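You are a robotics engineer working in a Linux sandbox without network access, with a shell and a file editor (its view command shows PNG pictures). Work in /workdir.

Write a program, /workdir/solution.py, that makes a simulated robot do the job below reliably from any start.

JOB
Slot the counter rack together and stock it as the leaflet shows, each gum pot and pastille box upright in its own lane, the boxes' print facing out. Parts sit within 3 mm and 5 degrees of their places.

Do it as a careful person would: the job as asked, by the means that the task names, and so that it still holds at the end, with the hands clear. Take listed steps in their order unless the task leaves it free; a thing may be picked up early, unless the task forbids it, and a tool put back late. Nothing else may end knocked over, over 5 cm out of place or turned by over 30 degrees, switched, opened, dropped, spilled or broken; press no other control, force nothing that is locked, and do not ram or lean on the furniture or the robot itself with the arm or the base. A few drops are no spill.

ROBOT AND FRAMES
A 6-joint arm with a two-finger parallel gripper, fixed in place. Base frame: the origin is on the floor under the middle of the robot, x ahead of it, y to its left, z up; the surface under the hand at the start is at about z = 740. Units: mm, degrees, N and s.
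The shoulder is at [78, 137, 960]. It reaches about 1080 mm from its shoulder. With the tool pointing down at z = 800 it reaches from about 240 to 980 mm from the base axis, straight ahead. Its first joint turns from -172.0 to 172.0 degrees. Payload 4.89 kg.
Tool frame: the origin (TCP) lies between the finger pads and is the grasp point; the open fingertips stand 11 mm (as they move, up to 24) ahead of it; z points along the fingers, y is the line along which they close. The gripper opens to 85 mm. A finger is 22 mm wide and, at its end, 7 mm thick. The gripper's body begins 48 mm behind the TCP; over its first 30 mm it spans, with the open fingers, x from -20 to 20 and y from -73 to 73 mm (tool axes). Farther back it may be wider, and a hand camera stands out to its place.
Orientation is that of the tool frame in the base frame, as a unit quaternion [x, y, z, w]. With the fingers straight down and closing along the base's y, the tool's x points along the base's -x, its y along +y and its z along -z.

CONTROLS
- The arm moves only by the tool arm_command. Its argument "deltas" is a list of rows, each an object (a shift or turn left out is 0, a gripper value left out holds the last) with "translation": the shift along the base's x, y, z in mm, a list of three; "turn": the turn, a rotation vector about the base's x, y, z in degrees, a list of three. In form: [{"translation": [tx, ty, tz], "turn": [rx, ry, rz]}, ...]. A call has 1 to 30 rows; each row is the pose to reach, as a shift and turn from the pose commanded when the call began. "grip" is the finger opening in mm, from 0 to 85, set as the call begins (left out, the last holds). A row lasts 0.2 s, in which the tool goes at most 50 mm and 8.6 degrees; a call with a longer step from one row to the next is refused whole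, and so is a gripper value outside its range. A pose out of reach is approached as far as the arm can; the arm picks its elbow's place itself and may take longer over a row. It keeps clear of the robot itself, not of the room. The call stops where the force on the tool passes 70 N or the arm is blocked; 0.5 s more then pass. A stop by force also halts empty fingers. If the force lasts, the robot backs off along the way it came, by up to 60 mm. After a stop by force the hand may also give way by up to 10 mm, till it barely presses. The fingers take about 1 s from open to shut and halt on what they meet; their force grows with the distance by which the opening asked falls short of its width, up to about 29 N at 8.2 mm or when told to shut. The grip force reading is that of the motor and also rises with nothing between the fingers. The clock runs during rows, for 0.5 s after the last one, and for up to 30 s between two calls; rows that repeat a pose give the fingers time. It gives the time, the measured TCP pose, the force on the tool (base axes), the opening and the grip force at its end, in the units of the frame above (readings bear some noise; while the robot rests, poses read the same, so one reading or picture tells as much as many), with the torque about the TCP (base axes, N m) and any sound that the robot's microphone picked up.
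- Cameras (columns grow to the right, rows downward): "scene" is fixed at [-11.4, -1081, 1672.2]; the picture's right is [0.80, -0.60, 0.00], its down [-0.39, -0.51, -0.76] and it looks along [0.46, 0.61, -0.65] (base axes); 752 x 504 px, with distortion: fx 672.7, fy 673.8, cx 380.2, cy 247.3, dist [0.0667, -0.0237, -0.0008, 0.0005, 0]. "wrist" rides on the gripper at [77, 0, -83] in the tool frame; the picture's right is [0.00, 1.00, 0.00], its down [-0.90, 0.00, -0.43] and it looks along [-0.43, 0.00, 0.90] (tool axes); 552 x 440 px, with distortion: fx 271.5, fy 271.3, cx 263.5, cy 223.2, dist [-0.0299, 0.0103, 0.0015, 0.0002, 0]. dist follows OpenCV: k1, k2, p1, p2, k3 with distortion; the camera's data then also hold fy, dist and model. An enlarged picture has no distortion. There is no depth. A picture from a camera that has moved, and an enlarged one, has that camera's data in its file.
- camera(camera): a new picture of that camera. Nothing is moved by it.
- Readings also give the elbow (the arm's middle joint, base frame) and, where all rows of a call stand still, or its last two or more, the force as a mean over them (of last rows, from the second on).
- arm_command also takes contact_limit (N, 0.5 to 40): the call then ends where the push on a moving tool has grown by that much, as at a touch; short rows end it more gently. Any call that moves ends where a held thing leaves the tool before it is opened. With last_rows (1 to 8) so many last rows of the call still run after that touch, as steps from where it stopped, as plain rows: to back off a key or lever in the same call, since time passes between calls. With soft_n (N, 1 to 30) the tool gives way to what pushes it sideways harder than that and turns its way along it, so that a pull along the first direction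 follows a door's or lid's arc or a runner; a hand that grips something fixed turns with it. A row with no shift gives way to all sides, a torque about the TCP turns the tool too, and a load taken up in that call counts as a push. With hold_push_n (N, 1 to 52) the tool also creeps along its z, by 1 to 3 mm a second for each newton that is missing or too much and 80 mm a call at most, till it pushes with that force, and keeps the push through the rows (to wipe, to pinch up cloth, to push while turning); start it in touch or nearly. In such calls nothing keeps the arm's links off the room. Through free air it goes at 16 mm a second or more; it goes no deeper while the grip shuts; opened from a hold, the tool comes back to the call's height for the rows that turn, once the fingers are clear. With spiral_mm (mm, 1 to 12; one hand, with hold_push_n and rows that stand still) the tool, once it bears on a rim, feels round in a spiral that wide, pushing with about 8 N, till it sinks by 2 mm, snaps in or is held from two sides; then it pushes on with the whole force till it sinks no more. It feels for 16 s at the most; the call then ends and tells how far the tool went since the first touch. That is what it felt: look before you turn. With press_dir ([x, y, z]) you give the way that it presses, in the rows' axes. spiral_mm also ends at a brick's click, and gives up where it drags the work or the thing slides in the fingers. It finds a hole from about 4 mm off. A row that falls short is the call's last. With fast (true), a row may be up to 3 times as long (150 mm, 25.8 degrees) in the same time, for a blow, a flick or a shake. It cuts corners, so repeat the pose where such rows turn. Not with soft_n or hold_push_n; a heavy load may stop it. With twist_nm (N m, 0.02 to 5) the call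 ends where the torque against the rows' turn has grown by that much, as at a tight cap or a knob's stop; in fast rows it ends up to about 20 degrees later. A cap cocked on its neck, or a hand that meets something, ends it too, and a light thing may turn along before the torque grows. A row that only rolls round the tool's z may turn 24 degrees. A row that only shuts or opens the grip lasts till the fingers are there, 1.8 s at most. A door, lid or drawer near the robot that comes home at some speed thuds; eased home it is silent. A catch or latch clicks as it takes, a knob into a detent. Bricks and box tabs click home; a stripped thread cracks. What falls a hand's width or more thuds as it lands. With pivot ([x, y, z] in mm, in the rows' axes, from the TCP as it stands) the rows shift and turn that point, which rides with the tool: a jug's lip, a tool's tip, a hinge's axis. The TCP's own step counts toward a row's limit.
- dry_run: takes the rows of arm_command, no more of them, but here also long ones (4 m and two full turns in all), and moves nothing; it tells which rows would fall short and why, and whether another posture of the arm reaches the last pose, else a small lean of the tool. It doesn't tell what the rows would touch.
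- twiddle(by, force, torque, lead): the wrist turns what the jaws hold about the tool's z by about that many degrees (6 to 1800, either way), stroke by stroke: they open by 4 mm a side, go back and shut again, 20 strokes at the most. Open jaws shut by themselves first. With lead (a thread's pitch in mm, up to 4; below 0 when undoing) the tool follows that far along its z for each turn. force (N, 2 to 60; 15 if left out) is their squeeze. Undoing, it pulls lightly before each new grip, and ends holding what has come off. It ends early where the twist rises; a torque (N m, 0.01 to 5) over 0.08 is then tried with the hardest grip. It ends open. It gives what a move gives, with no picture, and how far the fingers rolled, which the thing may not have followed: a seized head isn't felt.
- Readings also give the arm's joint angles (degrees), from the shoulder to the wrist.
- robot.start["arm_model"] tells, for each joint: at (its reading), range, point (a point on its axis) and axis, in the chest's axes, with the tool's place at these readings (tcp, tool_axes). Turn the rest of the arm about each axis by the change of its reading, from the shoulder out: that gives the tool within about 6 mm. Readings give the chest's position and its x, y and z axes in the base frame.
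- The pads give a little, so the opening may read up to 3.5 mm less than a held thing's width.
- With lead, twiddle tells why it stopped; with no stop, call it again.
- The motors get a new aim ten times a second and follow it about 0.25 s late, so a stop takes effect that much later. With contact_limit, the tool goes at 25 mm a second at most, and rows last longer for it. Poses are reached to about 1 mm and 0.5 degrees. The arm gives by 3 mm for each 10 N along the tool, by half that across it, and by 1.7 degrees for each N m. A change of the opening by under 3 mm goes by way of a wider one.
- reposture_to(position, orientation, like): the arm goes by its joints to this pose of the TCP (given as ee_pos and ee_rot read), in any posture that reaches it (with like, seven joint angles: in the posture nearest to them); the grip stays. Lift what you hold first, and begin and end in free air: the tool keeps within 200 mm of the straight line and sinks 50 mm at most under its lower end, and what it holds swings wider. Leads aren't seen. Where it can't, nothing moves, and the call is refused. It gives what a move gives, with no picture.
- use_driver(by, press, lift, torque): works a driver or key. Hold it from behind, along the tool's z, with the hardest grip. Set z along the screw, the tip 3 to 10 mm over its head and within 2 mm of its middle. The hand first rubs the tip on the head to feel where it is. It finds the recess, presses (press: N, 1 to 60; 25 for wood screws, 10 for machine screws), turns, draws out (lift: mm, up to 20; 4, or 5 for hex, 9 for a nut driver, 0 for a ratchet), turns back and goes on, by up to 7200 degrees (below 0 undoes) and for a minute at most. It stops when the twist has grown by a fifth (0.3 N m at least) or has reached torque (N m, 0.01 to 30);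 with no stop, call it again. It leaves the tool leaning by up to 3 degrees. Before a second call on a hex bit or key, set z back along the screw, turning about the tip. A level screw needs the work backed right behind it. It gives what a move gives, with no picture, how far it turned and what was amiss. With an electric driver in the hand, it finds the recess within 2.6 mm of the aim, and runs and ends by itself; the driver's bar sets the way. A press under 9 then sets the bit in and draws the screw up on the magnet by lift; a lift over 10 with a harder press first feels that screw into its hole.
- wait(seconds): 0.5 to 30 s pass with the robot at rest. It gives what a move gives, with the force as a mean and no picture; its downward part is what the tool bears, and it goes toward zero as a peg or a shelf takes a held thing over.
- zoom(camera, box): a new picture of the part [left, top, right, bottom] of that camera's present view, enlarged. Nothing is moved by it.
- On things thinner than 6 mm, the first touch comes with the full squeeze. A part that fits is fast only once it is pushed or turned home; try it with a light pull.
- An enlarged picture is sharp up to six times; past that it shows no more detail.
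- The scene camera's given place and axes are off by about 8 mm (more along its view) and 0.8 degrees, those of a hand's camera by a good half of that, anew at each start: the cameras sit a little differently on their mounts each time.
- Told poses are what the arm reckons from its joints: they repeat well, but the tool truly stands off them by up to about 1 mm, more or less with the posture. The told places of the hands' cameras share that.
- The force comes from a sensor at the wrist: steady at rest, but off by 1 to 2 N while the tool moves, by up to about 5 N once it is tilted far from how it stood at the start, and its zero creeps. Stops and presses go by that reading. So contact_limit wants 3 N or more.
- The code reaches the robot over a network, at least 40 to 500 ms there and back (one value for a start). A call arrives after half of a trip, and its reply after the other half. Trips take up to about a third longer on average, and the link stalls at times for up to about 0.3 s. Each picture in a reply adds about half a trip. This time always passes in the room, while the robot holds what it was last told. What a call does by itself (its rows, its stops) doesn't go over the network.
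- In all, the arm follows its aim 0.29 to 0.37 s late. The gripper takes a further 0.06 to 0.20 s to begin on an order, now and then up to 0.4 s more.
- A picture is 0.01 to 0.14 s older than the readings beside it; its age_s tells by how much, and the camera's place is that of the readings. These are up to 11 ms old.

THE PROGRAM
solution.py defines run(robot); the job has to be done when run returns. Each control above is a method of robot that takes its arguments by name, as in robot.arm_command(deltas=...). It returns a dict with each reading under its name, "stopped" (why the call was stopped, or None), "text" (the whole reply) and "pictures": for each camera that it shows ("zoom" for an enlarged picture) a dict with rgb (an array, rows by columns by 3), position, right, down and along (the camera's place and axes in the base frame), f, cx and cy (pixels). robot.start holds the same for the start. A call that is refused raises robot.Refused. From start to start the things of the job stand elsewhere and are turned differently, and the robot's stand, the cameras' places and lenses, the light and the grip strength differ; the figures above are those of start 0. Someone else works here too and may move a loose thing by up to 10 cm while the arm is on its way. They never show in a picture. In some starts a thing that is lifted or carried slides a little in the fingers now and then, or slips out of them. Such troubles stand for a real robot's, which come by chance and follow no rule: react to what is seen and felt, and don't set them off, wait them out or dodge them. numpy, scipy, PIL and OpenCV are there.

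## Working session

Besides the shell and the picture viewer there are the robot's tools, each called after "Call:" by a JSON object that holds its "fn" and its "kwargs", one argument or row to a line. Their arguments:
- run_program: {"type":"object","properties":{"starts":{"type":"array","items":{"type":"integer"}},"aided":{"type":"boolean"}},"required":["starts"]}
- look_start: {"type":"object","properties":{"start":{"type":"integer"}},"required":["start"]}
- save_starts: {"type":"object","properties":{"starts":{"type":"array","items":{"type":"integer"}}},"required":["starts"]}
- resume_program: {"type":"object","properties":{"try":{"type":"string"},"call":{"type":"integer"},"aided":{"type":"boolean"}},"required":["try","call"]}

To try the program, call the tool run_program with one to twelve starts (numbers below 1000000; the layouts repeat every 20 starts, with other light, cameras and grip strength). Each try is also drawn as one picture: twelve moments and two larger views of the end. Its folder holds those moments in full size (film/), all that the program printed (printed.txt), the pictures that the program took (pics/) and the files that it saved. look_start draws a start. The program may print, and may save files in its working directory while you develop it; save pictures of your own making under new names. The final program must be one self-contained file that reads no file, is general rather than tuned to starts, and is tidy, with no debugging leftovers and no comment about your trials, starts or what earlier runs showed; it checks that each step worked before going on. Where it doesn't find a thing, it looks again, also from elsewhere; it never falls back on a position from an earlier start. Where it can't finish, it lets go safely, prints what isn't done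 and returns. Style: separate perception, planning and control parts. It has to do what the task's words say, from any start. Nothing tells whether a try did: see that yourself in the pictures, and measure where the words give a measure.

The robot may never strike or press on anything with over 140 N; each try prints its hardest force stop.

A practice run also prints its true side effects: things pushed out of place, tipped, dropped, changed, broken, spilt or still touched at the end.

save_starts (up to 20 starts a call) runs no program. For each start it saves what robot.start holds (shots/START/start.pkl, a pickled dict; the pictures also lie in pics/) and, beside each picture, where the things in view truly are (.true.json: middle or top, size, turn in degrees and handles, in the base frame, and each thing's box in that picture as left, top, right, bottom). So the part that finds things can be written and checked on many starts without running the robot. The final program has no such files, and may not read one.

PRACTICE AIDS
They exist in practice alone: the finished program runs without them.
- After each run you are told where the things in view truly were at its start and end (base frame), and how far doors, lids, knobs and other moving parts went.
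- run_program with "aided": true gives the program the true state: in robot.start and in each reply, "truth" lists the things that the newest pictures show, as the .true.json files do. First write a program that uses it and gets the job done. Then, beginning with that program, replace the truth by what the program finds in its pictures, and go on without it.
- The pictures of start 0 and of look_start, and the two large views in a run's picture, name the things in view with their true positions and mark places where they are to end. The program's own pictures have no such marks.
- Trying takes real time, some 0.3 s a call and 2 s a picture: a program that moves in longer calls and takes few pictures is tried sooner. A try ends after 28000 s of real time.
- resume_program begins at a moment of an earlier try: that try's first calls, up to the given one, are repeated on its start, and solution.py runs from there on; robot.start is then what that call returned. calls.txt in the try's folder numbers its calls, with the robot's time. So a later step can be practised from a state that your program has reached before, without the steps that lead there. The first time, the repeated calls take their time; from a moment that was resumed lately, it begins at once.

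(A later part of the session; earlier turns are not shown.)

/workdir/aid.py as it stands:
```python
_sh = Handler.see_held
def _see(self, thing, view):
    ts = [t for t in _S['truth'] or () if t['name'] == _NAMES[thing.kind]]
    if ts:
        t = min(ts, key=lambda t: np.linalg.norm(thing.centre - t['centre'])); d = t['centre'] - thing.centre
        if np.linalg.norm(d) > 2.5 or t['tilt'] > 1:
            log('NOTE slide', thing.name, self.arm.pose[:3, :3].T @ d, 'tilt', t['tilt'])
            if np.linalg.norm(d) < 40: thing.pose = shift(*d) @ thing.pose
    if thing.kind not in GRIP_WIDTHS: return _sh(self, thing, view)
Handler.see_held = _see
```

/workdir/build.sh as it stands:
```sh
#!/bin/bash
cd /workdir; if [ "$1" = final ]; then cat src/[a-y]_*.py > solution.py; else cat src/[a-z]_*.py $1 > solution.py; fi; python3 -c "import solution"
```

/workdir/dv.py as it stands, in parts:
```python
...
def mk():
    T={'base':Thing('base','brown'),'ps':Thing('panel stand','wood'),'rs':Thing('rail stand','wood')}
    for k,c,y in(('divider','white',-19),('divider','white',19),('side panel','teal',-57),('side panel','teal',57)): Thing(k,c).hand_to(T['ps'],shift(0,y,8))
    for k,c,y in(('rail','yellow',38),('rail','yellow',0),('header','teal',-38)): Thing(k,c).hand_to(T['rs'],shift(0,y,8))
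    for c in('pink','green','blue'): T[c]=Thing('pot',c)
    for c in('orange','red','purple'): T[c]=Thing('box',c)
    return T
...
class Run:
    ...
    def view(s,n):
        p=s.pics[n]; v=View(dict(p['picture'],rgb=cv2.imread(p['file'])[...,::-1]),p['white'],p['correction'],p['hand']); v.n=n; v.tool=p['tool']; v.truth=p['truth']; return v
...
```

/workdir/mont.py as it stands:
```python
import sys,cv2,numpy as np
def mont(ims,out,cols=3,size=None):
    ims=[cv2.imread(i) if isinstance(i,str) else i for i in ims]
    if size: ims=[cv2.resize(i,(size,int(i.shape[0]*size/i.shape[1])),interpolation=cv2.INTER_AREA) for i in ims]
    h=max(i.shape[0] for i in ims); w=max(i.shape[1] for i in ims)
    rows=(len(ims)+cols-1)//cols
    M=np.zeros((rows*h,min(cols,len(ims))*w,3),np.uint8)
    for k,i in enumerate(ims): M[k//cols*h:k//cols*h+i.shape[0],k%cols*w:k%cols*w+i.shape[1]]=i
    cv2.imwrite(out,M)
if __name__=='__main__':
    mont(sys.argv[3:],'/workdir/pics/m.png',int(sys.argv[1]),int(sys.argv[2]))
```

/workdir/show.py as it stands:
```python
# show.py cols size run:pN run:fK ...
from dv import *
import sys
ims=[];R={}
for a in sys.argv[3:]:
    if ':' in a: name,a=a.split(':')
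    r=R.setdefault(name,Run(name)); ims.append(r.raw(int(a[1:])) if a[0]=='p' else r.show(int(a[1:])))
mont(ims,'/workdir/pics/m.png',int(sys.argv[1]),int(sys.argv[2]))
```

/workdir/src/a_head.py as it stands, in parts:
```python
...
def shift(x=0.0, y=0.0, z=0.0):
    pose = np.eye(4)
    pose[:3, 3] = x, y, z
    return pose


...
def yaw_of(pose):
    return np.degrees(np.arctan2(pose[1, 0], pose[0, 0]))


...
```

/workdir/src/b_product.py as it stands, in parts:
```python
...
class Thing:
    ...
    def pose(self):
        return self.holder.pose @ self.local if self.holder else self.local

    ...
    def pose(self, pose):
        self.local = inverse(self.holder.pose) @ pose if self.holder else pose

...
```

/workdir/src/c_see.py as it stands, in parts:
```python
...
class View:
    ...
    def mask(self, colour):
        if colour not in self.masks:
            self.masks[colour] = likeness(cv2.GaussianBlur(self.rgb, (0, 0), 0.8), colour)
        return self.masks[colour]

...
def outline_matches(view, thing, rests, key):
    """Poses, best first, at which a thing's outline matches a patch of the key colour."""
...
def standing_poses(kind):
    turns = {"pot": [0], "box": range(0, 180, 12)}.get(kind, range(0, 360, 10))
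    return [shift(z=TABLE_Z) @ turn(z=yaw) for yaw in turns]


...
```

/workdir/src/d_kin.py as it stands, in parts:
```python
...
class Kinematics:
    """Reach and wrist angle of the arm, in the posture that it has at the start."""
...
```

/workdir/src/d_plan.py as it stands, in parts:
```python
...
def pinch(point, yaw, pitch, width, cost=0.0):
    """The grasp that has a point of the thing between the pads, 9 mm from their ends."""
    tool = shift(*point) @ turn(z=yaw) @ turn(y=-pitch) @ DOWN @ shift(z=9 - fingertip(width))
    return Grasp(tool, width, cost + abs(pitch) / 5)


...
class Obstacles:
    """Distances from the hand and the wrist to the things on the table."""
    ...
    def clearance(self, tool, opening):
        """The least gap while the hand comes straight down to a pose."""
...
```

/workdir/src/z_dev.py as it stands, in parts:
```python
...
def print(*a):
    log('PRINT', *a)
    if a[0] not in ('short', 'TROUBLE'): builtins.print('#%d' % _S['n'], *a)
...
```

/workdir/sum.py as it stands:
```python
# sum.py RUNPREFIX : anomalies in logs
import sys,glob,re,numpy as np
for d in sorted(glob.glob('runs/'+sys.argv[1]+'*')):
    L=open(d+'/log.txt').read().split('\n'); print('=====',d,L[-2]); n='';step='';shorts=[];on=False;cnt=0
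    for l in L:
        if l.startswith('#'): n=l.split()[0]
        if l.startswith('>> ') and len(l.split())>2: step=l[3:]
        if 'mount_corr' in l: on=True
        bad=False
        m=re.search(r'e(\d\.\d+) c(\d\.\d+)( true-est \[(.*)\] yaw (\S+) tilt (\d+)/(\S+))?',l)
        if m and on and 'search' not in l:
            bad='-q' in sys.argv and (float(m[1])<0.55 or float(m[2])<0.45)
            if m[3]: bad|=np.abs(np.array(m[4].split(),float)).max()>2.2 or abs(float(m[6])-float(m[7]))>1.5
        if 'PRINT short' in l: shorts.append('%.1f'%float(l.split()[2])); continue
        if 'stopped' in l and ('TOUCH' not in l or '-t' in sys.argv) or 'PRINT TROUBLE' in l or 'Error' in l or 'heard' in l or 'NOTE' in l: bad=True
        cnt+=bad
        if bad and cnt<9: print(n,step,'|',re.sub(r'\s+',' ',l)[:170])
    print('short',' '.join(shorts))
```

Call:
{"fn": "run_program", "kwargs": {
  "starts": [1,21,2,4,8,10,11,12,13,14],
  "aided": true
}}

```text
start 1: the program ran to its end; ended at 40 s after 16 calls; force stops 0; side effects: none; picture: runs/014_start1/film.png
truly, at the start (base frame, mm): rack base middle [600.0, 236.0, 761.0], turned 31.0 degrees; side panel middle [496.0, 534.0, 795.0], turned 3.0 degrees; lane divider middle [500.0, 458.0, 778.0], turned 3.0 degrees; lane divider middle [498.0, 496.0, 778.0], turned 3.0 degrees; side panel middle [502.0, 420.0, 795.0], turned 3.0 degrees; price rail middle [711.0, 36.0, 762.0], turned 8.0 degrees; price rail middle [716.0, -1.0, 762.0], turned 8.0 degrees; header board middle [721.0, -39.0, 813.0], turned 8.0 degrees; gum pot middle [531.0, -262.0, 775.0], turned -45.0 degrees; gum pot middle [776.0, -268.0, 775.0], turned 61.0 degrees; gum pot middle [589.0, -154.0, 775.0],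 turned -115.0 degrees; pastille box middle [616.0, 575.0, 780.0], turned -155.0 degrees; pastille box middle [707.0, 502.0, 780.0], turned -73.0 degrees; pastille box middle [538.0, 654.0, 780.0], turned 89.0 degrees; grooved stand middle [716.0, -1.0, 749.0], turned -82.0 degrees
truly, at the end (base frame, mm): rack base middle [600.0, 236.0, 761.0], turned 31.0 degrees; side panel middle [496.0, 534.0, 795.0], turned 3.0 degrees; lane divider middle [500.0, 458.0, 778.0], turned 3.0 degrees; lane divider middle [498.0, 496.0, 778.0], turned 3.0 degrees; side panel middle [502.0, 420.0, 795.0], turned 3.0 degrees; price rail middle [711.0, 36.0, 762.0], turned 8.0 degrees; price rail middle [716.0, -1.0, 762.0], turned 8.0 degrees; header board middle [721.0, -39.0, 813.0], turned 8.0 degrees; gum pot middle [531.0, -262.0, 775.0], turned -45.0 degrees; gum pot middle [776.0, -268.0, 775.0], turned 61.0 degrees; gum pot middle [589.0, -154.0, 775.0], turned -115.0 degrees; pastille box middle [616.0, 575.0, 780.0], turned -155.0 degrees; pastille box middle [707.0, 502.0, 780.0], turned -73.0 degrees; pastille box middle [538.0, 654.0, 780.0], turned 89.0 degrees; grooved stand middle [499.0, 477.0, 749.0], turned -87.0 degrees
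#16 Traceback (most recent call last):
  File "solution.py", line 1285, in run
    try: _run(_Robot(robot))
         ~~~~^^^^^^^^^^^^^^^
  File "solution.py", line 1193, in run
    handler.take(thing, plan)
    ~~~~~~~~~~~~^^^^^^^^^^^^^
  File "solution.py", line 1270, in w
    try: r = g(*a, **kw)
             ~^^^^^^^^^^
  File "solution.py", line 1058, in take
    arm, bench, grasp = self.arm, self.bench, plan.grasp
                                              ^^^^^^^^^^
AttributeError: 'NoneType' object has no attribute 'grasp'

start 21: the program ran to its end; ended at 50 s after 16 calls; force stops 0; side effects: none; picture: runs/014_start21/film.png
truly, at the start (base frame, mm): rack base middle [600.0, 236.0, 761.0], turned 31.0 degrees; side panel middle [496.0, 534.0, 795.0], turned 3.0 degrees; lane divider middle [500.0, 458.0, 778.0], turned 3.0 degrees; lane divider middle [498.0, 496.0, 778.0], turned 3.0 degrees; side panel middle [502.0, 420.0, 795.0], turned 3.0 degrees; price rail middle [711.0, 37.0, 762.0], turned 8.0 degrees; price rail middle [716.0, -1.0, 762.0], turned 8.0 degrees; header board middle [721.0, -39.0, 813.0], turned 8.0 degrees; gum pot middle [531.0, -262.0, 775.0], turned -45.0 degrees; gum pot middle [776.0, -268.0, 775.0], turned 61.0 degrees; gum pot middle [589.0, -154.0, 775.0], turned -115.0 degrees; pastille box middle [616.0, 575.0, 780.0], turned -154.0 degrees; pastille box middle [707.0, 502.0, 780.0], turned -73.0 degrees; pastille box middle [538.0, 654.0, 780.0], turned 90.0 degrees; grooved stand middle [499.0, 477.0, 749.0], turned -87.0 degrees
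truly, at the end (base frame, mm): rack base middle [600.0, 236.0, 761.0], turned 31.0 degrees; side panel middle [496.0, 534.0, 795.0], turned 3.0 degrees; lane divider middle [500.0, 458.0, 778.0], turned 3.0 degrees; lane divider middle [498.0, 496.0, 778.0], turned 3.0 degrees; side panel middle [502.0, 420.0, 795.0], turned 3.0 degrees; price rail middle [711.0, 37.0, 762.0], turned 8.0 degrees; price rail middle [716.0, -1.0, 762.0], turned 8.0 degrees; header board middle [721.0, -39.0, 813.0], turned 8.0 degrees; gum pot middle [531.0, -262.0, 775.0], turned -45.0 degrees; gum pot middle [776.0, -268.0, 775.0], turned 61.0 degrees; gum pot middle [589.0, -154.0, 775.0], turned -115.0 degrees; pastille box middle [616.0, 575.0, 780.0], turned -154.0 degrees; pastille box middle [707.0, 502.0, 780.0], turned -73.0 degrees; pastille box middle [538.0, 654.0, 780.0], turned 90.0 degrees; grooved stand middle [499.0, 477.0, 749.0], turned -87.0 degrees
#16 Traceback (most recent call last):
  File "solution.py", line 1285, in run
    try: _run(_Robot(robot))
         ~~~~^^^^^^^^^^^^^^^
  File "solution.py", line 1193, in run
    handler.take(thing, plan)
    ~~~~~~~~~~~~^^^^^^^^^^^^^
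  File "solution.py", line 1270, in w
    try: r = g(*a, **kw)
             ~^^^^^^^^^^
  File "solution.py", line 1058, in take
    arm, bench, grasp = self.arm, self.bench, plan.grasp
                                              ^^^^^^^^^^
AttributeError: 'NoneType' object has no attribute 'grasp'

start 2: the program ran to its end; ended at 43 s after 16 calls; force stops 0; side effects: none; picture: runs/014_start2/film.png
truly, at the start (base frame, mm): rack base middle [637.0, -206.0, 761.0], turned 20.0 degrees; side panel middle [584.0, 114.0, 795.0], turned 20.0 degrees; lane divider middle [610.0, 43.0, 778.0], turned 20.0 degrees; lane divider middle [597.0, 79.0, 778.0], turned 20.0 degrees; side panel middle [624.0, 7.0, 795.0], turned 20.0 degrees; price rail middle [562.0, -384.0, 762.0], turned -3.0 degrees; price rail middle [560.0, -422.0, 762.0], turned -3.0 degrees; header board middle [558.0, -460.0, 813.0], turned -3.0 degrees; gum pot middle [677.0, -765.0, 775.0], turned 30.0 degrees; gum pot middle [693.0, -653.0, 775.0], turned -104.0 degrees; gum pot middle [606.0, -525.0, 775.0], turned 8.0 degrees; pastille box middle [864.0, 34.0, 780.0], turned -51.0 degrees; pastille box middle [710.0, 235.0, 780.0], turned -172.0 degrees; pastille box middle [844.0, -212.0, 780.0], turned 87.0 degrees; grooved stand middle [604.0, 61.0, 749.0], turned -70.0 degrees
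truly, at the end (base frame, mm): rack base middle [637.0, -206.0, 761.0], turned 20.0 degrees; side panel middle [584.0, 114.0, 795.0], turned 20.0 degrees; lane divider middle [610.0, 43.0, 778.0], turned 20.0 degrees; lane divider middle [597.0, 79.0, 778.0], turned 20.0 degrees; side panel middle [624.0, 7.0, 795.0], turned 20.0 degrees; price rail middle [562.0, -384.0, 762.0], turned -3.0 degrees; price rail middle [560.0, -422.0, 762.0], turned -3.0 degrees; header board middle [558.0, -460.0, 813.0], turned -3.0 degrees; gum pot middle [677.0, -765.0, 775.0], turned 30.0 degrees; gum pot middle [693.0, -653.0, 775.0], turned -104.0 degrees; gum pot middle [606.0, -525.0, 775.0], turned 8.0 degrees; pastille box middle [864.0, 34.0, 780.0], turned -51.0 degrees; pastille box middle [710.0, 235.0, 780.0], turned -172.0 degrees; pastille box middle [844.0, -212.0, 780.0], turned 87.0 degrees; grooved stand middle [604.0, 61.0, 749.0], turned -70.0 degrees
#16 Traceback (most recent call last):
  File "solution.py", line 1285, in run
    try: _run(_Robot(robot))
         ~~~~^^^^^^^^^^^^^^^
  File "solution.py", line 1193, in run
    handler.take(thing, plan)
    ~~~~~~~~~~~~^^^^^^^^^^^^^
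  File "solution.py", line 1270, in w
    try: r = g(*a, **kw)
             ~^^^^^^^^^^
  File "solution.py", line 1058, in take
    arm, bench, grasp = self.arm, self.bench, plan.grasp
                                              ^^^^^^^^^^
AttributeError: 'NoneType' object has no attribute 'grasp'

start 4: the program ran to its end; ended at 83 s after 43 calls; force stops 0; side effects: none; picture: runs/014_start4/film.png
truly, at the start (base frame, mm): rack base middle [550.0, -237.0, 761.0], turned -11.0 degrees; side panel middle [641.0, 107.0, 795.0], turned 23.0 degrees; lane divider middle [671.0, 37.0, 778.0], turned 23.0 degrees; lane divider middle [656.0, 72.0, 778.0], turned 23.0 degrees; side panel middle [686.0, 2.0, 795.0], turned 23.0 degrees; price rail middle [824.0, -313.0, 762.0], turned 35.0 degrees; price rail middle [846.0, -344.0, 762.0], turned 35.0 degrees; header board middle [868.0, -375.0, 813.0], turned 35.0 degrees; gum pot middle [611.0, -395.0, 775.0], turned -137.0 degrees; gum pot middle [892.0, -530.0, 775.0], turned -85.0 degrees; gum pot middle [682.0, -571.0, 775.0], turned 123.0 degrees; pastille box middle [750.0, -172.0, 780.0], turned -147.0 degrees; pastille box middle [661.0, 182.0, 780.0], turned 179.0 degrees; pastille box middle [831.0, 131.0, 780.0], turned 142.0 degrees
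truly, at the end (base frame, mm): rack base middle [550.0, -237.0, 761.0], turned -11.0 degrees; side panel middle [641.0, 107.0, 795.0], turned 23.0 degrees; lane divider middle [671.0, 37.0, 778.0], turned 23.0 degrees; lane divider middle [656.0, 72.0, 778.0], turned 23.0 degrees; side panel middle [686.0, 2.0, 795.0], turned 23.0 degrees; price rail middle [824.0, -313.0, 762.0], turned 35.0 degrees; price rail middle [846.0, -344.0, 762.0], turned 35.0 degrees; header board middle [868.0, -375.0, 813.0], turned 35.0 degrees; gum pot middle [611.0, -395.0, 775.0], turned -137.0 degrees; gum pot middle [892.0, -530.0, 775.0], turned -85.0 degrees; gum pot middle [682.0, -571.0, 775.0], turned 123.0 degrees; pastille box middle [750.0, -172.0, 780.0], turned -147.0 degrees; pastille box middle [661.0, 182.0, 780.0], turned 179.0 degrees; pastille box middle [831.0, 131.0, 780.0], turned 142.0 degrees
#43 Traceback (most recent call last):
  File "solution.py", line 1285, in run
    try: _run(_Robot(robot))
         ~~~~^^^^^^^^^^^^^^^
  File "solution.py", line 1180, in run
    bench.survey()
    ~~~~~~~~~~~~^^
  File "solution.py", line 1039, in survey
    self.find(thing)
    ~~~~~~~~~^^^^^^^
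  File "solution.py", line 1270, in w
    try: r = g(*a, **kw)
             ~^^^^^^^^^^
  File "solution.py", line 998, in find
    raise Trouble(f"the {thing.name} was not found")
<run_path>.Trouble: the wood rail stand was not found

start 8: the program ran to its end; ended at 42 s after 16 calls; force stops 0; side effects: none; picture: runs/014_start8/film.png
truly, at the start (base frame, mm): rack base middle [650.0, -131.0, 761.0], turned -174.0 degrees; side panel middle [597.0, 122.0, 795.0], turned -6.0 degrees; lane divider middle [589.0, 47.0, 778.0], turned -6.0 degrees; lane divider middle [593.0, 85.0, 778.0], turned -6.0 degrees; side panel middle [585.0, 9.0, 795.0], turned -6.0 degrees; price rail middle [715.0, -282.0, 762.0], turned -6.0 degrees; price rail middle [711.0, -319.0, 762.0], turned -6.0 degrees; header board middle [707.0, -357.0, 813.0], turned -6.0 degrees; gum pot middle [442.0, -542.0, 775.0], turned -115.0 degrees; gum pot middle [640.0, -663.0, 775.0], turned -49.0 degrees; gum pot middle [447.0, -434.0, 775.0], turned 88.0 degrees; pastille box middle [421.0, 179.0, 780.0], turned 157.0 degrees; pastille box middle [776.0, 121.0, 780.0], turned -145.0 degrees; pastille box middle [704.0, 204.0, 780.0], turned -121.0 degrees; grooved stand middle [591.0, 66.0, 749.0], turned -96.0 degrees
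truly, at the end (base frame, mm): rack base middle [650.0, -131.0, 761.0], turned -174.0 degrees; side panel middle [597.0, 122.0, 795.0], turned -6.0 degrees; lane divider middle [589.0, 47.0, 778.0], turned -6.0 degrees; lane divider middle [593.0, 85.0, 778.0], turned -6.0 degrees; side panel middle [585.0, 9.0, 795.0], turned -6.0 degrees; price rail middle [715.0, -282.0, 762.0], turned -6.0 degrees; price rail middle [711.0, -319.0, 762.0], turned -6.0 degrees; header board middle [707.0, -357.0, 813.0], turned -6.0 degrees; gum pot middle [442.0, -542.0, 775.0], turned -115.0 degrees; gum pot middle [640.0, -663.0, 775.0], turned -49.0 degrees; gum pot middle [447.0, -434.0, 775.0], turned 88.0 degrees; pastille box middle [421.0, 179.0, 780.0], turned 157.0 degrees; pastille box middle [776.0, 121.0, 780.0], turned -145.0 degrees; pastille box middle [704.0, 204.0, 780.0], turned -121.0 degrees; grooved stand middle [591.0, 66.0, 749.0], turned -96.0 degrees
#16 Traceback (most recent call last):
  File "solution.py", line 1285, in run
    try: _run(_Robot(robot))
         ~~~~^^^^^^^^^^^^^^^
  File "solution.py", line 1193, in run
    handler.take(thing, plan)
    ~~~~~~~~~~~~^^^^^^^^^^^^^
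  File "solution.py", line 1270, in w
    try: r = g(*a, **kw)
             ~^^^^^^^^^^
  File "solution.py", line 1058, in take
    arm, bench, grasp = self.arm, self.bench, plan.grasp
                                              ^^^^^^^^^^
AttributeError: 'NoneType' object has no attribute 'grasp'

start 10: the program ran to its end; ended at 43 s after 16 calls; force stops 0; side effects: none; picture: runs/014_start10/film.png
truly, at the start (base frame, mm): rack base middle [826.0, -311.0, 761.0], turned -164.0 degrees; side panel middle [648.0, -29.0, 795.0], turned -4.0 degrees; lane divider middle [642.0, -105.0, 778.0], turned -4.0 degrees; lane divider middle [645.0, -67.0, 778.0], turned -4.0 degrees; side panel middle [640.0, -143.0, 795.0], turned -4.0 degrees; price rail middle [717.0, -473.0, 762.0], turned 2.0 degrees; price rail middle [718.0, -511.0, 762.0], turned 2.0 degrees; header board middle [719.0, -549.0, 813.0], turned 2.0 degrees; gum pot middle [911.0, -504.0, 775.0], turned 109.0 degrees; gum pot middle [825.0, -719.0, 775.0], turned -125.0 degrees; gum pot middle [542.0, -538.0, 775.0], turned 69.0 degrees; pastille box middle [906.0, 55.0, 780.0], turned -109.0 degrees; pastille box middle [914.0, -138.0, 780.0], turned -90.0 degrees; pastille box middle [750.0, 6.0, 780.0], turned -91.0 degrees; grooved stand middle [644.0, -86.0, 749.0], turned -94.0 degrees; grooved stand middle [718.0, -511.0, 749.0], turned -88.0 degrees
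truly, at the end (base frame, mm): rack base middle [826.0, -311.0, 761.0], turned -164.0 degrees; side panel middle [648.0, -29.0, 795.0], turned -4.0 degrees; lane divider middle [642.0, -105.0, 778.0], turned -4.0 degrees; lane divider middle [645.0, -67.0, 778.0], turned -4.0 degrees; side panel middle [640.0, -143.0, 795.0], turned -4.0 degrees; price rail middle [717.0, -473.0, 762.0], turned 2.0 degrees; price rail middle [718.0, -511.0, 762.0], turned 2.0 degrees; header board middle [719.0, -549.0, 813.0], turned 2.0 degrees; gum pot middle [911.0, -504.0, 775.0], turned 109.0 degrees; gum pot middle [825.0, -719.0, 775.0], turned -125.0 degrees; gum pot middle [542.0, -538.0, 775.0], turned 69.0 degrees; pastille box middle [906.0, 55.0, 780.0], turned -109.0 degrees; pastille box middle [914.0, -138.0, 780.0], turned -90.0 degrees; pastille box middle [750.0, 6.0, 780.0], turned -91.0 degrees; grooved stand middle [718.0, -511.0, 749.0], turned -88.0 degrees
#16 Traceback (most recent call last):
  File "solution.py", line 1285, in run
    try: _run(_Robot(robot))
         ~~~~^^^^^^^^^^^^^^^
  File "solution.py", line 1193, in run
    handler.take(thing, plan)
    ~~~~~~~~~~~~^^^^^^^^^^^^^
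  File "solution.py", line 1270, in w
    try: r = g(*a, **kw)
             ~^^^^^^^^^^
  File "solution.py", line 1058, in take
    arm, bench, grasp = self.arm, self.bench, plan.grasp
                                              ^^^^^^^^^^
AttributeError: 'NoneType' object has no attribute 'grasp'

start 11: the program ran to its end; ended at 101 s after 45 calls; force stops 0; side effects: none; picture: runs/014_start11/film.png
truly, at the start (base frame, mm): rack base middle [688.0, -217.0, 761.0], turned -177.0 degrees; side panel middle [584.0, 35.0, 795.0], turned 24.0 degrees; lane divider middle [615.0, -35.0, 778.0], turned 24.0 degrees; lane divider middle [599.0, 0.0, 778.0], turned 24.0 degrees; side panel middle [631.0, -69.0, 795.0], turned 24.0 degrees; price rail middle [783.0, -410.0, 762.0], turned 31.0 degrees; price rail middle [802.0, -443.0, 762.0], turned 31.0 degrees; header board middle [822.0, -475.0, 813.0], turned 31.0 degrees; gum pot middle [662.0, -697.0, 775.0], turned 49.0 degrees; gum pot middle [786.0, -613.0, 775.0], turned -15.0 degrees; gum pot middle [602.0, -613.0, 775.0], turned -151.0 degrees; pastille box middle [903.0, 22.0, 780.0], turned 96.0 degrees; pastille box middle [748.0, 199.0, 780.0], turned -114.0 degrees; pastille box middle [909.0, -235.0, 780.0], turned -148.0 degrees; grooved stand middle [607.0, -17.0, 749.0], turned -66.0 degrees
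truly, at the end (base frame, mm): rack base middle [688.0, -217.0, 761.0], turned -177.0 degrees; side panel middle [584.0, 35.0, 795.0], turned 24.0 degrees; lane divider middle [615.0, -35.0, 778.0], turned 24.0 degrees; lane divider middle [599.0, 0.0, 778.0], turned 24.0 degrees; side panel middle [631.0, -69.0, 795.0], turned 24.0 degrees; price rail middle [783.0, -410.0, 762.0], turned 31.0 degrees; price rail middle [802.0, -443.0, 762.0], turned 31.0 degrees; header board middle [822.0, -475.0, 813.0], turned 31.0 degrees; gum pot middle [662.0, -697.0, 775.0], turned 49.0 degrees; gum pot middle [786.0, -613.0, 775.0], turned -15.0 degrees; gum pot middle [602.0, -613.0, 775.0], turned -151.0 degrees; pastille box middle [903.0, 22.0, 780.0], turned 96.0 degrees; pastille box middle [748.0, 199.0, 780.0], turned -114.0 degrees; pastille box middle [909.0, -235.0, 780.0], turned -148.0 degrees; grooved stand middle [607.0, -17.0, 749.0], turned -66.0 degrees
#45 Traceback (most recent call last):
  File "solution.py", line 1285, in run
    try: _run(_Robot(robot))
         ~~~~^^^^^^^^^^^^^^^
  File "solution.py", line 1180, in run
    bench.survey()
    ~~~~~~~~~~~~^^
  File "solution.py", line 1039, in survey
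    self.find(thing)
    ~~~~~~~~~^^^^^^^
  File "solution.py", line 1270, in w
    try: r = g(*a, **kw)
             ~^^^^^^^^^^
  File "solution.py", line 998, in find
    raise Trouble(f"the {thing.name} was not found")
<run_path>.Trouble: the wood rail stand was not found

start 12: the program ran to its end; ended at 51 s after 20 calls; force stops 0; side effects: none; picture: runs/014_start12/film.png
truly, at the start (base frame, mm): rack base middle [548.0, -240.0, 761.0], turned -95.0 degrees; side panel middle [534.0, 83.0, 795.0], turned -14.0 degrees; lane divider middle [515.0, 9.0, 778.0], turned -14.0 degrees; lane divider middle [524.0, 46.0, 778.0], turned -14.0 degrees; side panel middle [506.0, -28.0, 795.0], turned -14.0 degrees; price rail middle [719.0, -405.0, 762.0], turned 0.0 degrees; price rail middle [719.0, -443.0, 762.0], turned 0.0 degrees; header board middle [719.0, -481.0, 813.0], turned 0.0 degrees; gum pot middle [638.0, -544.0, 775.0], turned 113.0 degrees; gum pot middle [601.0, -634.0, 775.0], turned 140.0 degrees; gum pot middle [465.0, -495.0, 775.0], turned 160.0 degrees; pastille box middle [708.0, -280.0, 780.0], turned -168.0 degrees; pastille box middle [646.0, 112.0, 780.0], turned 126.0 degrees; pastille box middle [683.0, -37.0, 780.0], turned 54.0 degrees; grooved stand middle [520.0, 28.0, 749.0], turned -104.0 degrees
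truly, at the end (base frame, mm): rack base middle [548.0, -240.0, 761.0], turned -95.0 degrees; side panel middle [534.0, 83.0, 795.0], turned -14.0 degrees; lane divider middle [515.0, 9.0, 778.0], turned -14.0 degrees; lane divider middle [524.0, 46.0, 778.0], turned -14.0 degrees; side panel middle [506.0, -28.0, 795.0], turned -14.0 degrees; price rail middle [719.0, -405.0, 762.0], turned 0.0 degrees; price rail middle [719.0, -443.0, 762.0], turned 0.0 degrees; header board middle [719.0, -481.0, 813.0], turned 0.0 degrees; gum pot middle [638.0, -544.0, 775.0], turned 113.0 degrees; gum pot middle [601.0, -634.0, 775.0], turned 140.0 degrees; gum pot middle [465.0, -495.0, 775.0], turned 160.0 degrees; pastille box middle [708.0, -280.0, 780.0], turned -168.0 degrees; pastille box middle [646.0, 112.0, 780.0], turned 126.0 degrees; pastille box middle [683.0, -37.0, 780.0], turned 54.0 degrees; grooved stand middle [520.0, 28.0, 749.0], turned -104.0 degrees
#20 Traceback (most recent call last):
  File "solution.py", line 1285, in run
    try: _run(_Robot(robot))
         ~~~~^^^^^^^^^^^^^^^
  File "solution.py", line 1193, in run
    handler.take(thing, plan)
    ~~~~~~~~~~~~^^^^^^^^^^^^^
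  File "solution.py", line 1270, in w
    try: r = g(*a, **kw)
             ~^^^^^^^^^^
  File "solution.py", line 1058, in take
    arm, bench, grasp = self.arm, self.bench, plan.grasp
                                              ^^^^^^^^^^
AttributeError: 'NoneType' object has no attribute 'grasp'

start 13: the program ran to its end; ended at 55 s after 18 calls; force stops 0; side effects: none; picture: runs/014_start13/film.png
truly, at the start (base frame, mm): rack base middle [597.0, -282.0, 761.0], turned -1.0 degrees; side panel middle [451.0, -32.0, 795.0], turned 11.0 degrees; lane divider middle [466.0, -106.0, 778.0], turned 11.0 degrees; lane divider middle [458.0, -69.0, 778.0], turned 11.0 degrees; side panel middle [473.0, -144.0, 795.0], turned 11.0 degrees; price rail middle [668.0, -534.0, 762.0], turned -27.0 degrees; price rail middle [651.0, -568.0, 762.0], turned -27.0 degrees; header board middle [634.0, -602.0, 813.0], turned -27.0 degrees; gum pot middle [527.0, -766.0, 775.0], turned 163.0 degrees; gum pot middle [398.0, -585.0, 775.0], turned -118.0 degrees; gum pot middle [770.0, -349.0, 775.0], turned -173.0 degrees; pastille box middle [791.0, -261.0, 780.0], turned -40.0 degrees; pastille box middle [762.0, -26.0, 780.0], turned -144.0 degrees; pastille box middle [760.0, -171.0, 780.0], turned 164.0 degrees; grooved stand middle [462.0, -88.0, 749.0], turned -79.0 degrees
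truly, at the end (base frame, mm): rack base middle [597.0, -282.0, 761.0], turned -1.0 degrees; side panel middle [451.0, -32.0, 795.0], turned 11.0 degrees; lane divider middle [466.0, -106.0, 778.0], turned 11.0 degrees; lane divider middle [458.0, -69.0, 778.0], turned 11.0 degrees; side panel middle [473.0, -144.0, 795.0], turned 11.0 degrees; price rail middle [668.0, -534.0, 762.0], turned -27.0 degrees; header board middle [634.0, -602.0, 813.0], turned -27.0 degrees; gum pot middle [527.0, -766.0, 775.0], turned 163.0 degrees; gum pot middle [398.0, -585.0, 775.0], turned -118.0 degrees; gum pot middle [770.0, -349.0, 775.0], turned -173.0 degrees; pastille box middle [791.0, -261.0, 780.0], turned -40.0 degrees; pastille box middle [762.0, -26.0, 780.0], turned -144.0 degrees; pastille box middle [760.0, -171.0, 780.0], turned 164.0 degrees; pastille carton middle [1000.0, 130.0, 790.0], turned -93.0 degrees; leaflet middle [942.0, -309.0, 873.0], turned -88.0 degrees
#18 Traceback (most recent call last):
  File "solution.py", line 1285, in run
    try: _run(_Robot(robot))
         ~~~~^^^^^^^^^^^^^^^
  File "solution.py", line 1193, in run
    handler.take(thing, plan)
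    ~~~~~~~~~~~~^^^^^^^^^^^^^
  File "solution.py", line 1270, in w
    try: r = g(*a, **kw)
             ~^^^^^^^^^^
  File "solution.py", line 1058, in take
    arm, bench, grasp = self.arm, self.bench, plan.grasp
                                              ^^^^^^^^^^
AttributeError: 'NoneType' object has no attribute 'grasp'

start 14: the program ran to its end; ended at 47 s after 16 calls; force stops 0; side effects: none; picture: runs/014_start14/film.png
truly, at the start (base frame, mm): rack base middle [555.0, -260.0, 761.0], turned -12.0 degrees; side panel middle [417.0, 5.0, 795.0], turned 23.0 degrees; lane divider middle [446.0, -65.0, 778.0], turned 23.0 degrees; lane divider middle [432.0, -30.0, 778.0], turned 23.0 degrees; side panel middle [461.0, -100.0, 795.0], turned 23.0 degrees; price rail middle [628.0, -406.0, 762.0], turned 4.0 degrees; price rail middle [631.0, -444.0, 762.0], turned 4.0 degrees; header board middle [633.0, -482.0, 813.0], turned 4.0 degrees; gum pot middle [441.0, -569.0, 775.0], turned 40.0 degrees; gum pot middle [453.0, -440.0, 775.0], turned -69.0 degrees; gum pot middle [538.0, -558.0, 775.0], turned 132.0 degrees; pastille box middle [573.0, 179.0, 780.0], turned 97.0 degrees; pastille box middle [673.0, -49.0, 780.0], turned -12.0 degrees; pastille box middle [572.0, -109.0, 780.0], turned -27.0 degrees; grooved stand middle [439.0, -47.0, 749.0], turned -67.0 degrees
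truly, at the end (base frame, mm): rack base middle [555.0, -260.0, 761.0], turned -12.0 degrees; side panel middle [417.0, 5.0, 795.0], turned 23.0 degrees; lane divider middle [446.0, -65.0, 778.0], turned 23.0 degrees; lane divider middle [432.0, -30.0, 778.0], turned 23.0 degrees; side panel middle [461.0, -100.0, 795.0], turned 23.0 degrees; price rail middle [628.0, -406.0, 762.0], turned 4.0 degrees; price rail middle [631.0, -444.0, 762.0], turned 4.0 degrees; header board middle [633.0, -482.0, 813.0], turned 4.0 degrees; gum pot middle [441.0, -569.0, 775.0], turned 40.0 degrees; gum pot middle [453.0, -440.0, 775.0], turned -69.0 degrees; gum pot middle [538.0, -558.0, 775.0], turned 132.0 degrees; pastille box middle [573.0, 179.0, 780.0], turned 97.0 degrees; pastille box middle [673.0, -49.0, 780.0], turned -12.0 degrees; pastille box middle [572.0, -109.0, 780.0], turned -27.0 degrees; grooved stand middle [631.0, -444.0, 749.0], turned -86.0 degrees
#16 Traceback (most recent call last):
  File "solution.py", line 1285, in run
    try: _run(_Robot(robot))
         ~~~~^^^^^^^^^^^^^^^
  File "solution.py", line 1193, in run
    handler.take(thing, plan)
    ~~~~~~~~~~~~^^^^^^^^^^^^^
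  File "solution.py", line 1270, in w
    try: r = g(*a, **kw)
             ~^^^^^^^^^^
  File "solution.py", line 1058, in take
    arm, bench, grasp = self.arm, self.bench, plan.grasp
                                              ^^^^^^^^^^
AttributeError: 'NoneType' object has no attribute 'grasp'
```

```bash
cd /workdir; python3 sum.py 014
```

```text
===== runs/014_start1 cpu 13.02017596
#16 take white divider | AttributeError: 'NoneType' object has no attribute 'grasp'
short 
===== runs/014_start10 cpu 13.699522609999999
#16 take white divider | AttributeError: 'NoneType' object has no attribute 'grasp'
short 
===== runs/014_start11 cpu 20.212121855
#45 find wood rail stand | PRINT TROUBLE find the wood rail stand was not found
short 
===== runs/014_start12 cpu 15.293980547000002
#20 take white divider | AttributeError: 'NoneType' object has no attribute 'grasp'
short 
===== runs/014_start13 cpu 14.496693287
#18 take white divider | AttributeError: 'NoneType' object has no attribute 'grasp'
short 
===== runs/014_start14 cpu 14.052631231000001
#16 take white divider | AttributeError: 'NoneType' object has no attribute 'grasp'
short 
===== runs/014_start2 cpu 12.545997083
#16 take white divider | AttributeError: 'NoneType' object has no attribute 'grasp'
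short 
===== runs/014_start21 cpu 13.809313959999999
#16 take white divider | AttributeError: 'NoneType' object has no attribute 'grasp'
short 
===== runs/014_start4 cpu 17.20848977
#43 find wood rail stand | PRINT TROUBLE find the wood rail stand was not found
short 
===== runs/014_start8 cpu 14.395804030999999
#16 take white divider | AttributeError: 'NoneType' object has no attribute 'grasp'
short 
```

```bash
cd /workdir
grep -E 'rail stand' runs/014_start{4,11}/log.txt | cut -c1-130 | head -24; grep -h 'zoom' runs/014_start4/log.txt | sed -n '8,14p' | tr '\n' ' '; cat > t4.py <<'E'
from dv import *
st=pickle.load(open('shots/1/start.pkl','rb')); K=Kinematics(st)
T=mk(); T['ps'].pose=shift(600,0,740)
d=T['ps'].load[0]; O=Obstacles([T['ps']]+T['ps'].load[1:],K)
for z in (52,50,48,47): print(z,[round(O.clearance(d.pose@pinch((x,0,z),0,0,5).tool,13),1) for x in (-4,-2,0,2,4,6)],[round(O.clearance(d.pose@pinch((x,0,z),0,0,5).tool,11),1) for x in (-4,-2,0,2,4,6)])
E
python3 t4.py
```

```text
runs/014_start4/log.txt:    search2 wood rail stand [ 834. -344.  744.] e0.91 c0.81 
runs/014_start4/log.txt:>> find wood rail stand
runs/014_start4/log.txt:    search27 wood rail stand [ 834. -344.  745.] e0.91 c0.82 true-est [10.3 -6.9 -5.4] yaw -0.1 tilt 0/0.5
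runs/014_start4/log.txt:    search30 wood rail stand [ 834. -344.  745.] e0.91 c0.82 
runs/014_start4/log.txt:    search33 wood rail stand [ 834. -344.  745.] e0.91 c0.83 
runs/014_start4/log.txt:    search35 wood rail stand [ 846. -345.  739.] e0.84 c0.58 
runs/014_start4/log.txt:    search37 wood rail stand [ 834. -344.  745.] e0.91 c0.82 true-est [10. -7. -5.] yaw -0.1 tilt 0/0.5
runs/014_start4/log.txt:    search40 wood rail stand [ 834. -344.  745.] e0.90 c0.83 
runs/014_start4/log.txt:PRINT TROUBLE find the wood rail stand was not found
runs/014_start4/log.txt:<run_path>.Trouble: the wood rail stand was not found
runs/014_start11/log.txt:    search2 wood rail stand [ 817. -433.  746.] e0.82 c0.73 
runs/014_start11/log.txt:>> find wood rail stand
runs/014_start11/log.txt:    search29 wood rail stand [ 817. -432.  747.] e0.84 c0.73 true-est [-18.4  -1.1  -6.2] yaw -0.2 tilt 0
runs/014_start11/log.txt:    search31 wood rail stand [ 803. -444.  738.] e0.86 c0.61 true-est [-0.   1.7  2.3] yaw -0.1 tilt 0/0.
runs/014_start11/log.txt:    search33 wood rail stand [ 817. -432.  747.] e0.84 c0.72 true-est [-18.5  -1.1  -6.1] yaw -0.2 tilt 0
runs/014_start11/log.txt:    search35 wood rail stand [ 803. -444.  739.] e0.84 c0.62 true-est [-0.8  1.1  1.2] yaw 0.0 tilt 0/0.2
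runs/014_start11/log.txt:    search37 wood rail stand [ 817. -432.  746.] e0.83 c0.73 true-est [-18.7  -1.2  -5.8] yaw -0.2 tilt 0
runs/014_start11/log.txt:    search40 wood rail stand [ 818. -432.  746.] e0.85 c0.73 true-est [ 34.8 463.9 -14.6] yaw -7.2 tilt 0
runs/014_start11/log.txt:    search43 wood rail stand [ 818. -432.  745.] e0.84 c0.72 true-est [ 34.6 463.8 -14.5] yaw -7.2 tilt 0
runs/014_start11/log.txt:PRINT TROUBLE find the wood rail stand was not found
runs/014_start11/log.txt:<run_path>.Trouble: the wood rail stand was not found
#16 zoom wrist [0, 0, 552, 440] #17 zoom scene [0, 0, 752, 504] #19 zoom wrist [0, 0, 552, 440] #21 zoom wrist [0, 0, 552, 440] #22 zoom scene [0, 0, 752, 504] #24 zoom wrist [0, 0, 552, 440] #26 zoom wrist [0, 0, 552, 440] 52 [np.float64(4.9), np.float64(3.9), np.float64(3.0), np.float64(2.9), np.float64(2.0), np.float64(0.9)] [np.float64(4.9), np.float64(3.9), np.float64(3.0), np.float64(2.9), np.float64(2.0), np.float64(0.9)]
50 [np.float64(3.9), np.float64(2.9), np.float64(1.9), np.float64(1.0), np.float64(0.9), np.float64(0.0)] [np.float64(3.9), np.float64(2.9), np.float64(1.9), np.float64(1.0), np.float64(0.9), np.float64(0.0)]
48 [np.float64(1.9), np.float64(1.9), np.float64(0.9), np.float64(-0.1), np.float64(-1.0), np.float64(-1.0)] [np.float64(1.9), np.float64(1.9), np.float64(0.9), np.float64(0.0), np.float64(0.0), np.float64(0.0)]
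47 [np.float64(0.9), np.float64(0.9), np.float64(0.0), np.float64(-0.5), np.float64(-1.0), np.float64(-1.0)] [np.float64(0.9), np.float64(0.9), np.float64(0.0), np.float64(0.0), np.float64(0.0), np.float64(0.0)]
```

```bash
cd /workdir && python3 show.py 3 450 014_start4:p19 014_start11:p21 013_start21:p26
```

```text
(no output)
```

View /workdir/pics/m.png

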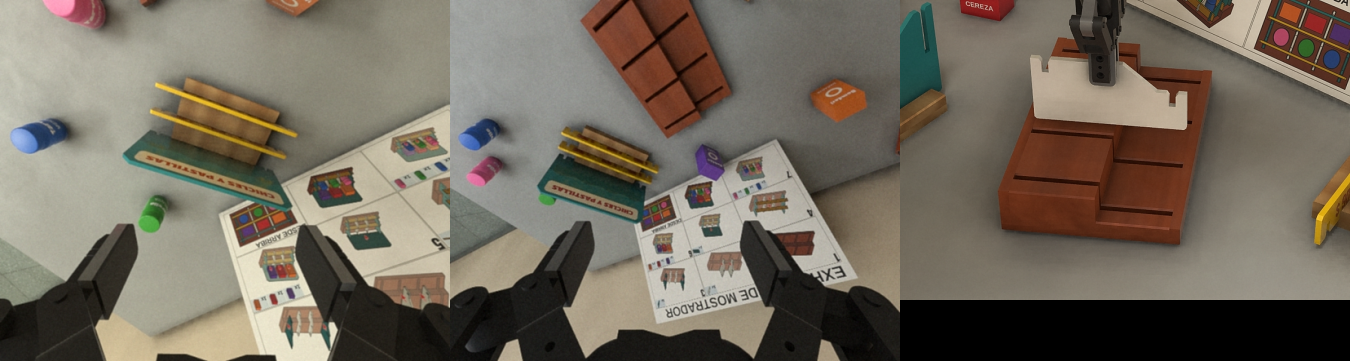

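```bash
cd /workdir && cat > t3.py <<'E'
from dv import *
ims=[]
for name,n in (('014_start4',19),('014_start11',21)):
    R=Run(name); v=R.view(n); T=mk()
    m=outline_matches(v,T['rs'],standing_poses('rail stand'),'teal')
    print([(round(s,2),p[:2,3].round(),round(yaw_of(p))) for s,p in m[:3]])
    ims.append(np.uint8(255*np.dstack([v.mask('teal'),v.mask('yellow'),v.mask('wood')])))
mont(ims,'pics/m.png',2,450)
E
python3 t3.py
```

```text
[(0.29, array([ 862., -330.]), 30), (0.22, array([ 896., -404.]), -140), (0.22, array([ 862., -330.]), 40)]
[(0.37, array([ 812., -439.]), 30), (0.31, array([ 785., -456.]), 20), (0.25, array([ 799., -443.]), -170)]
```

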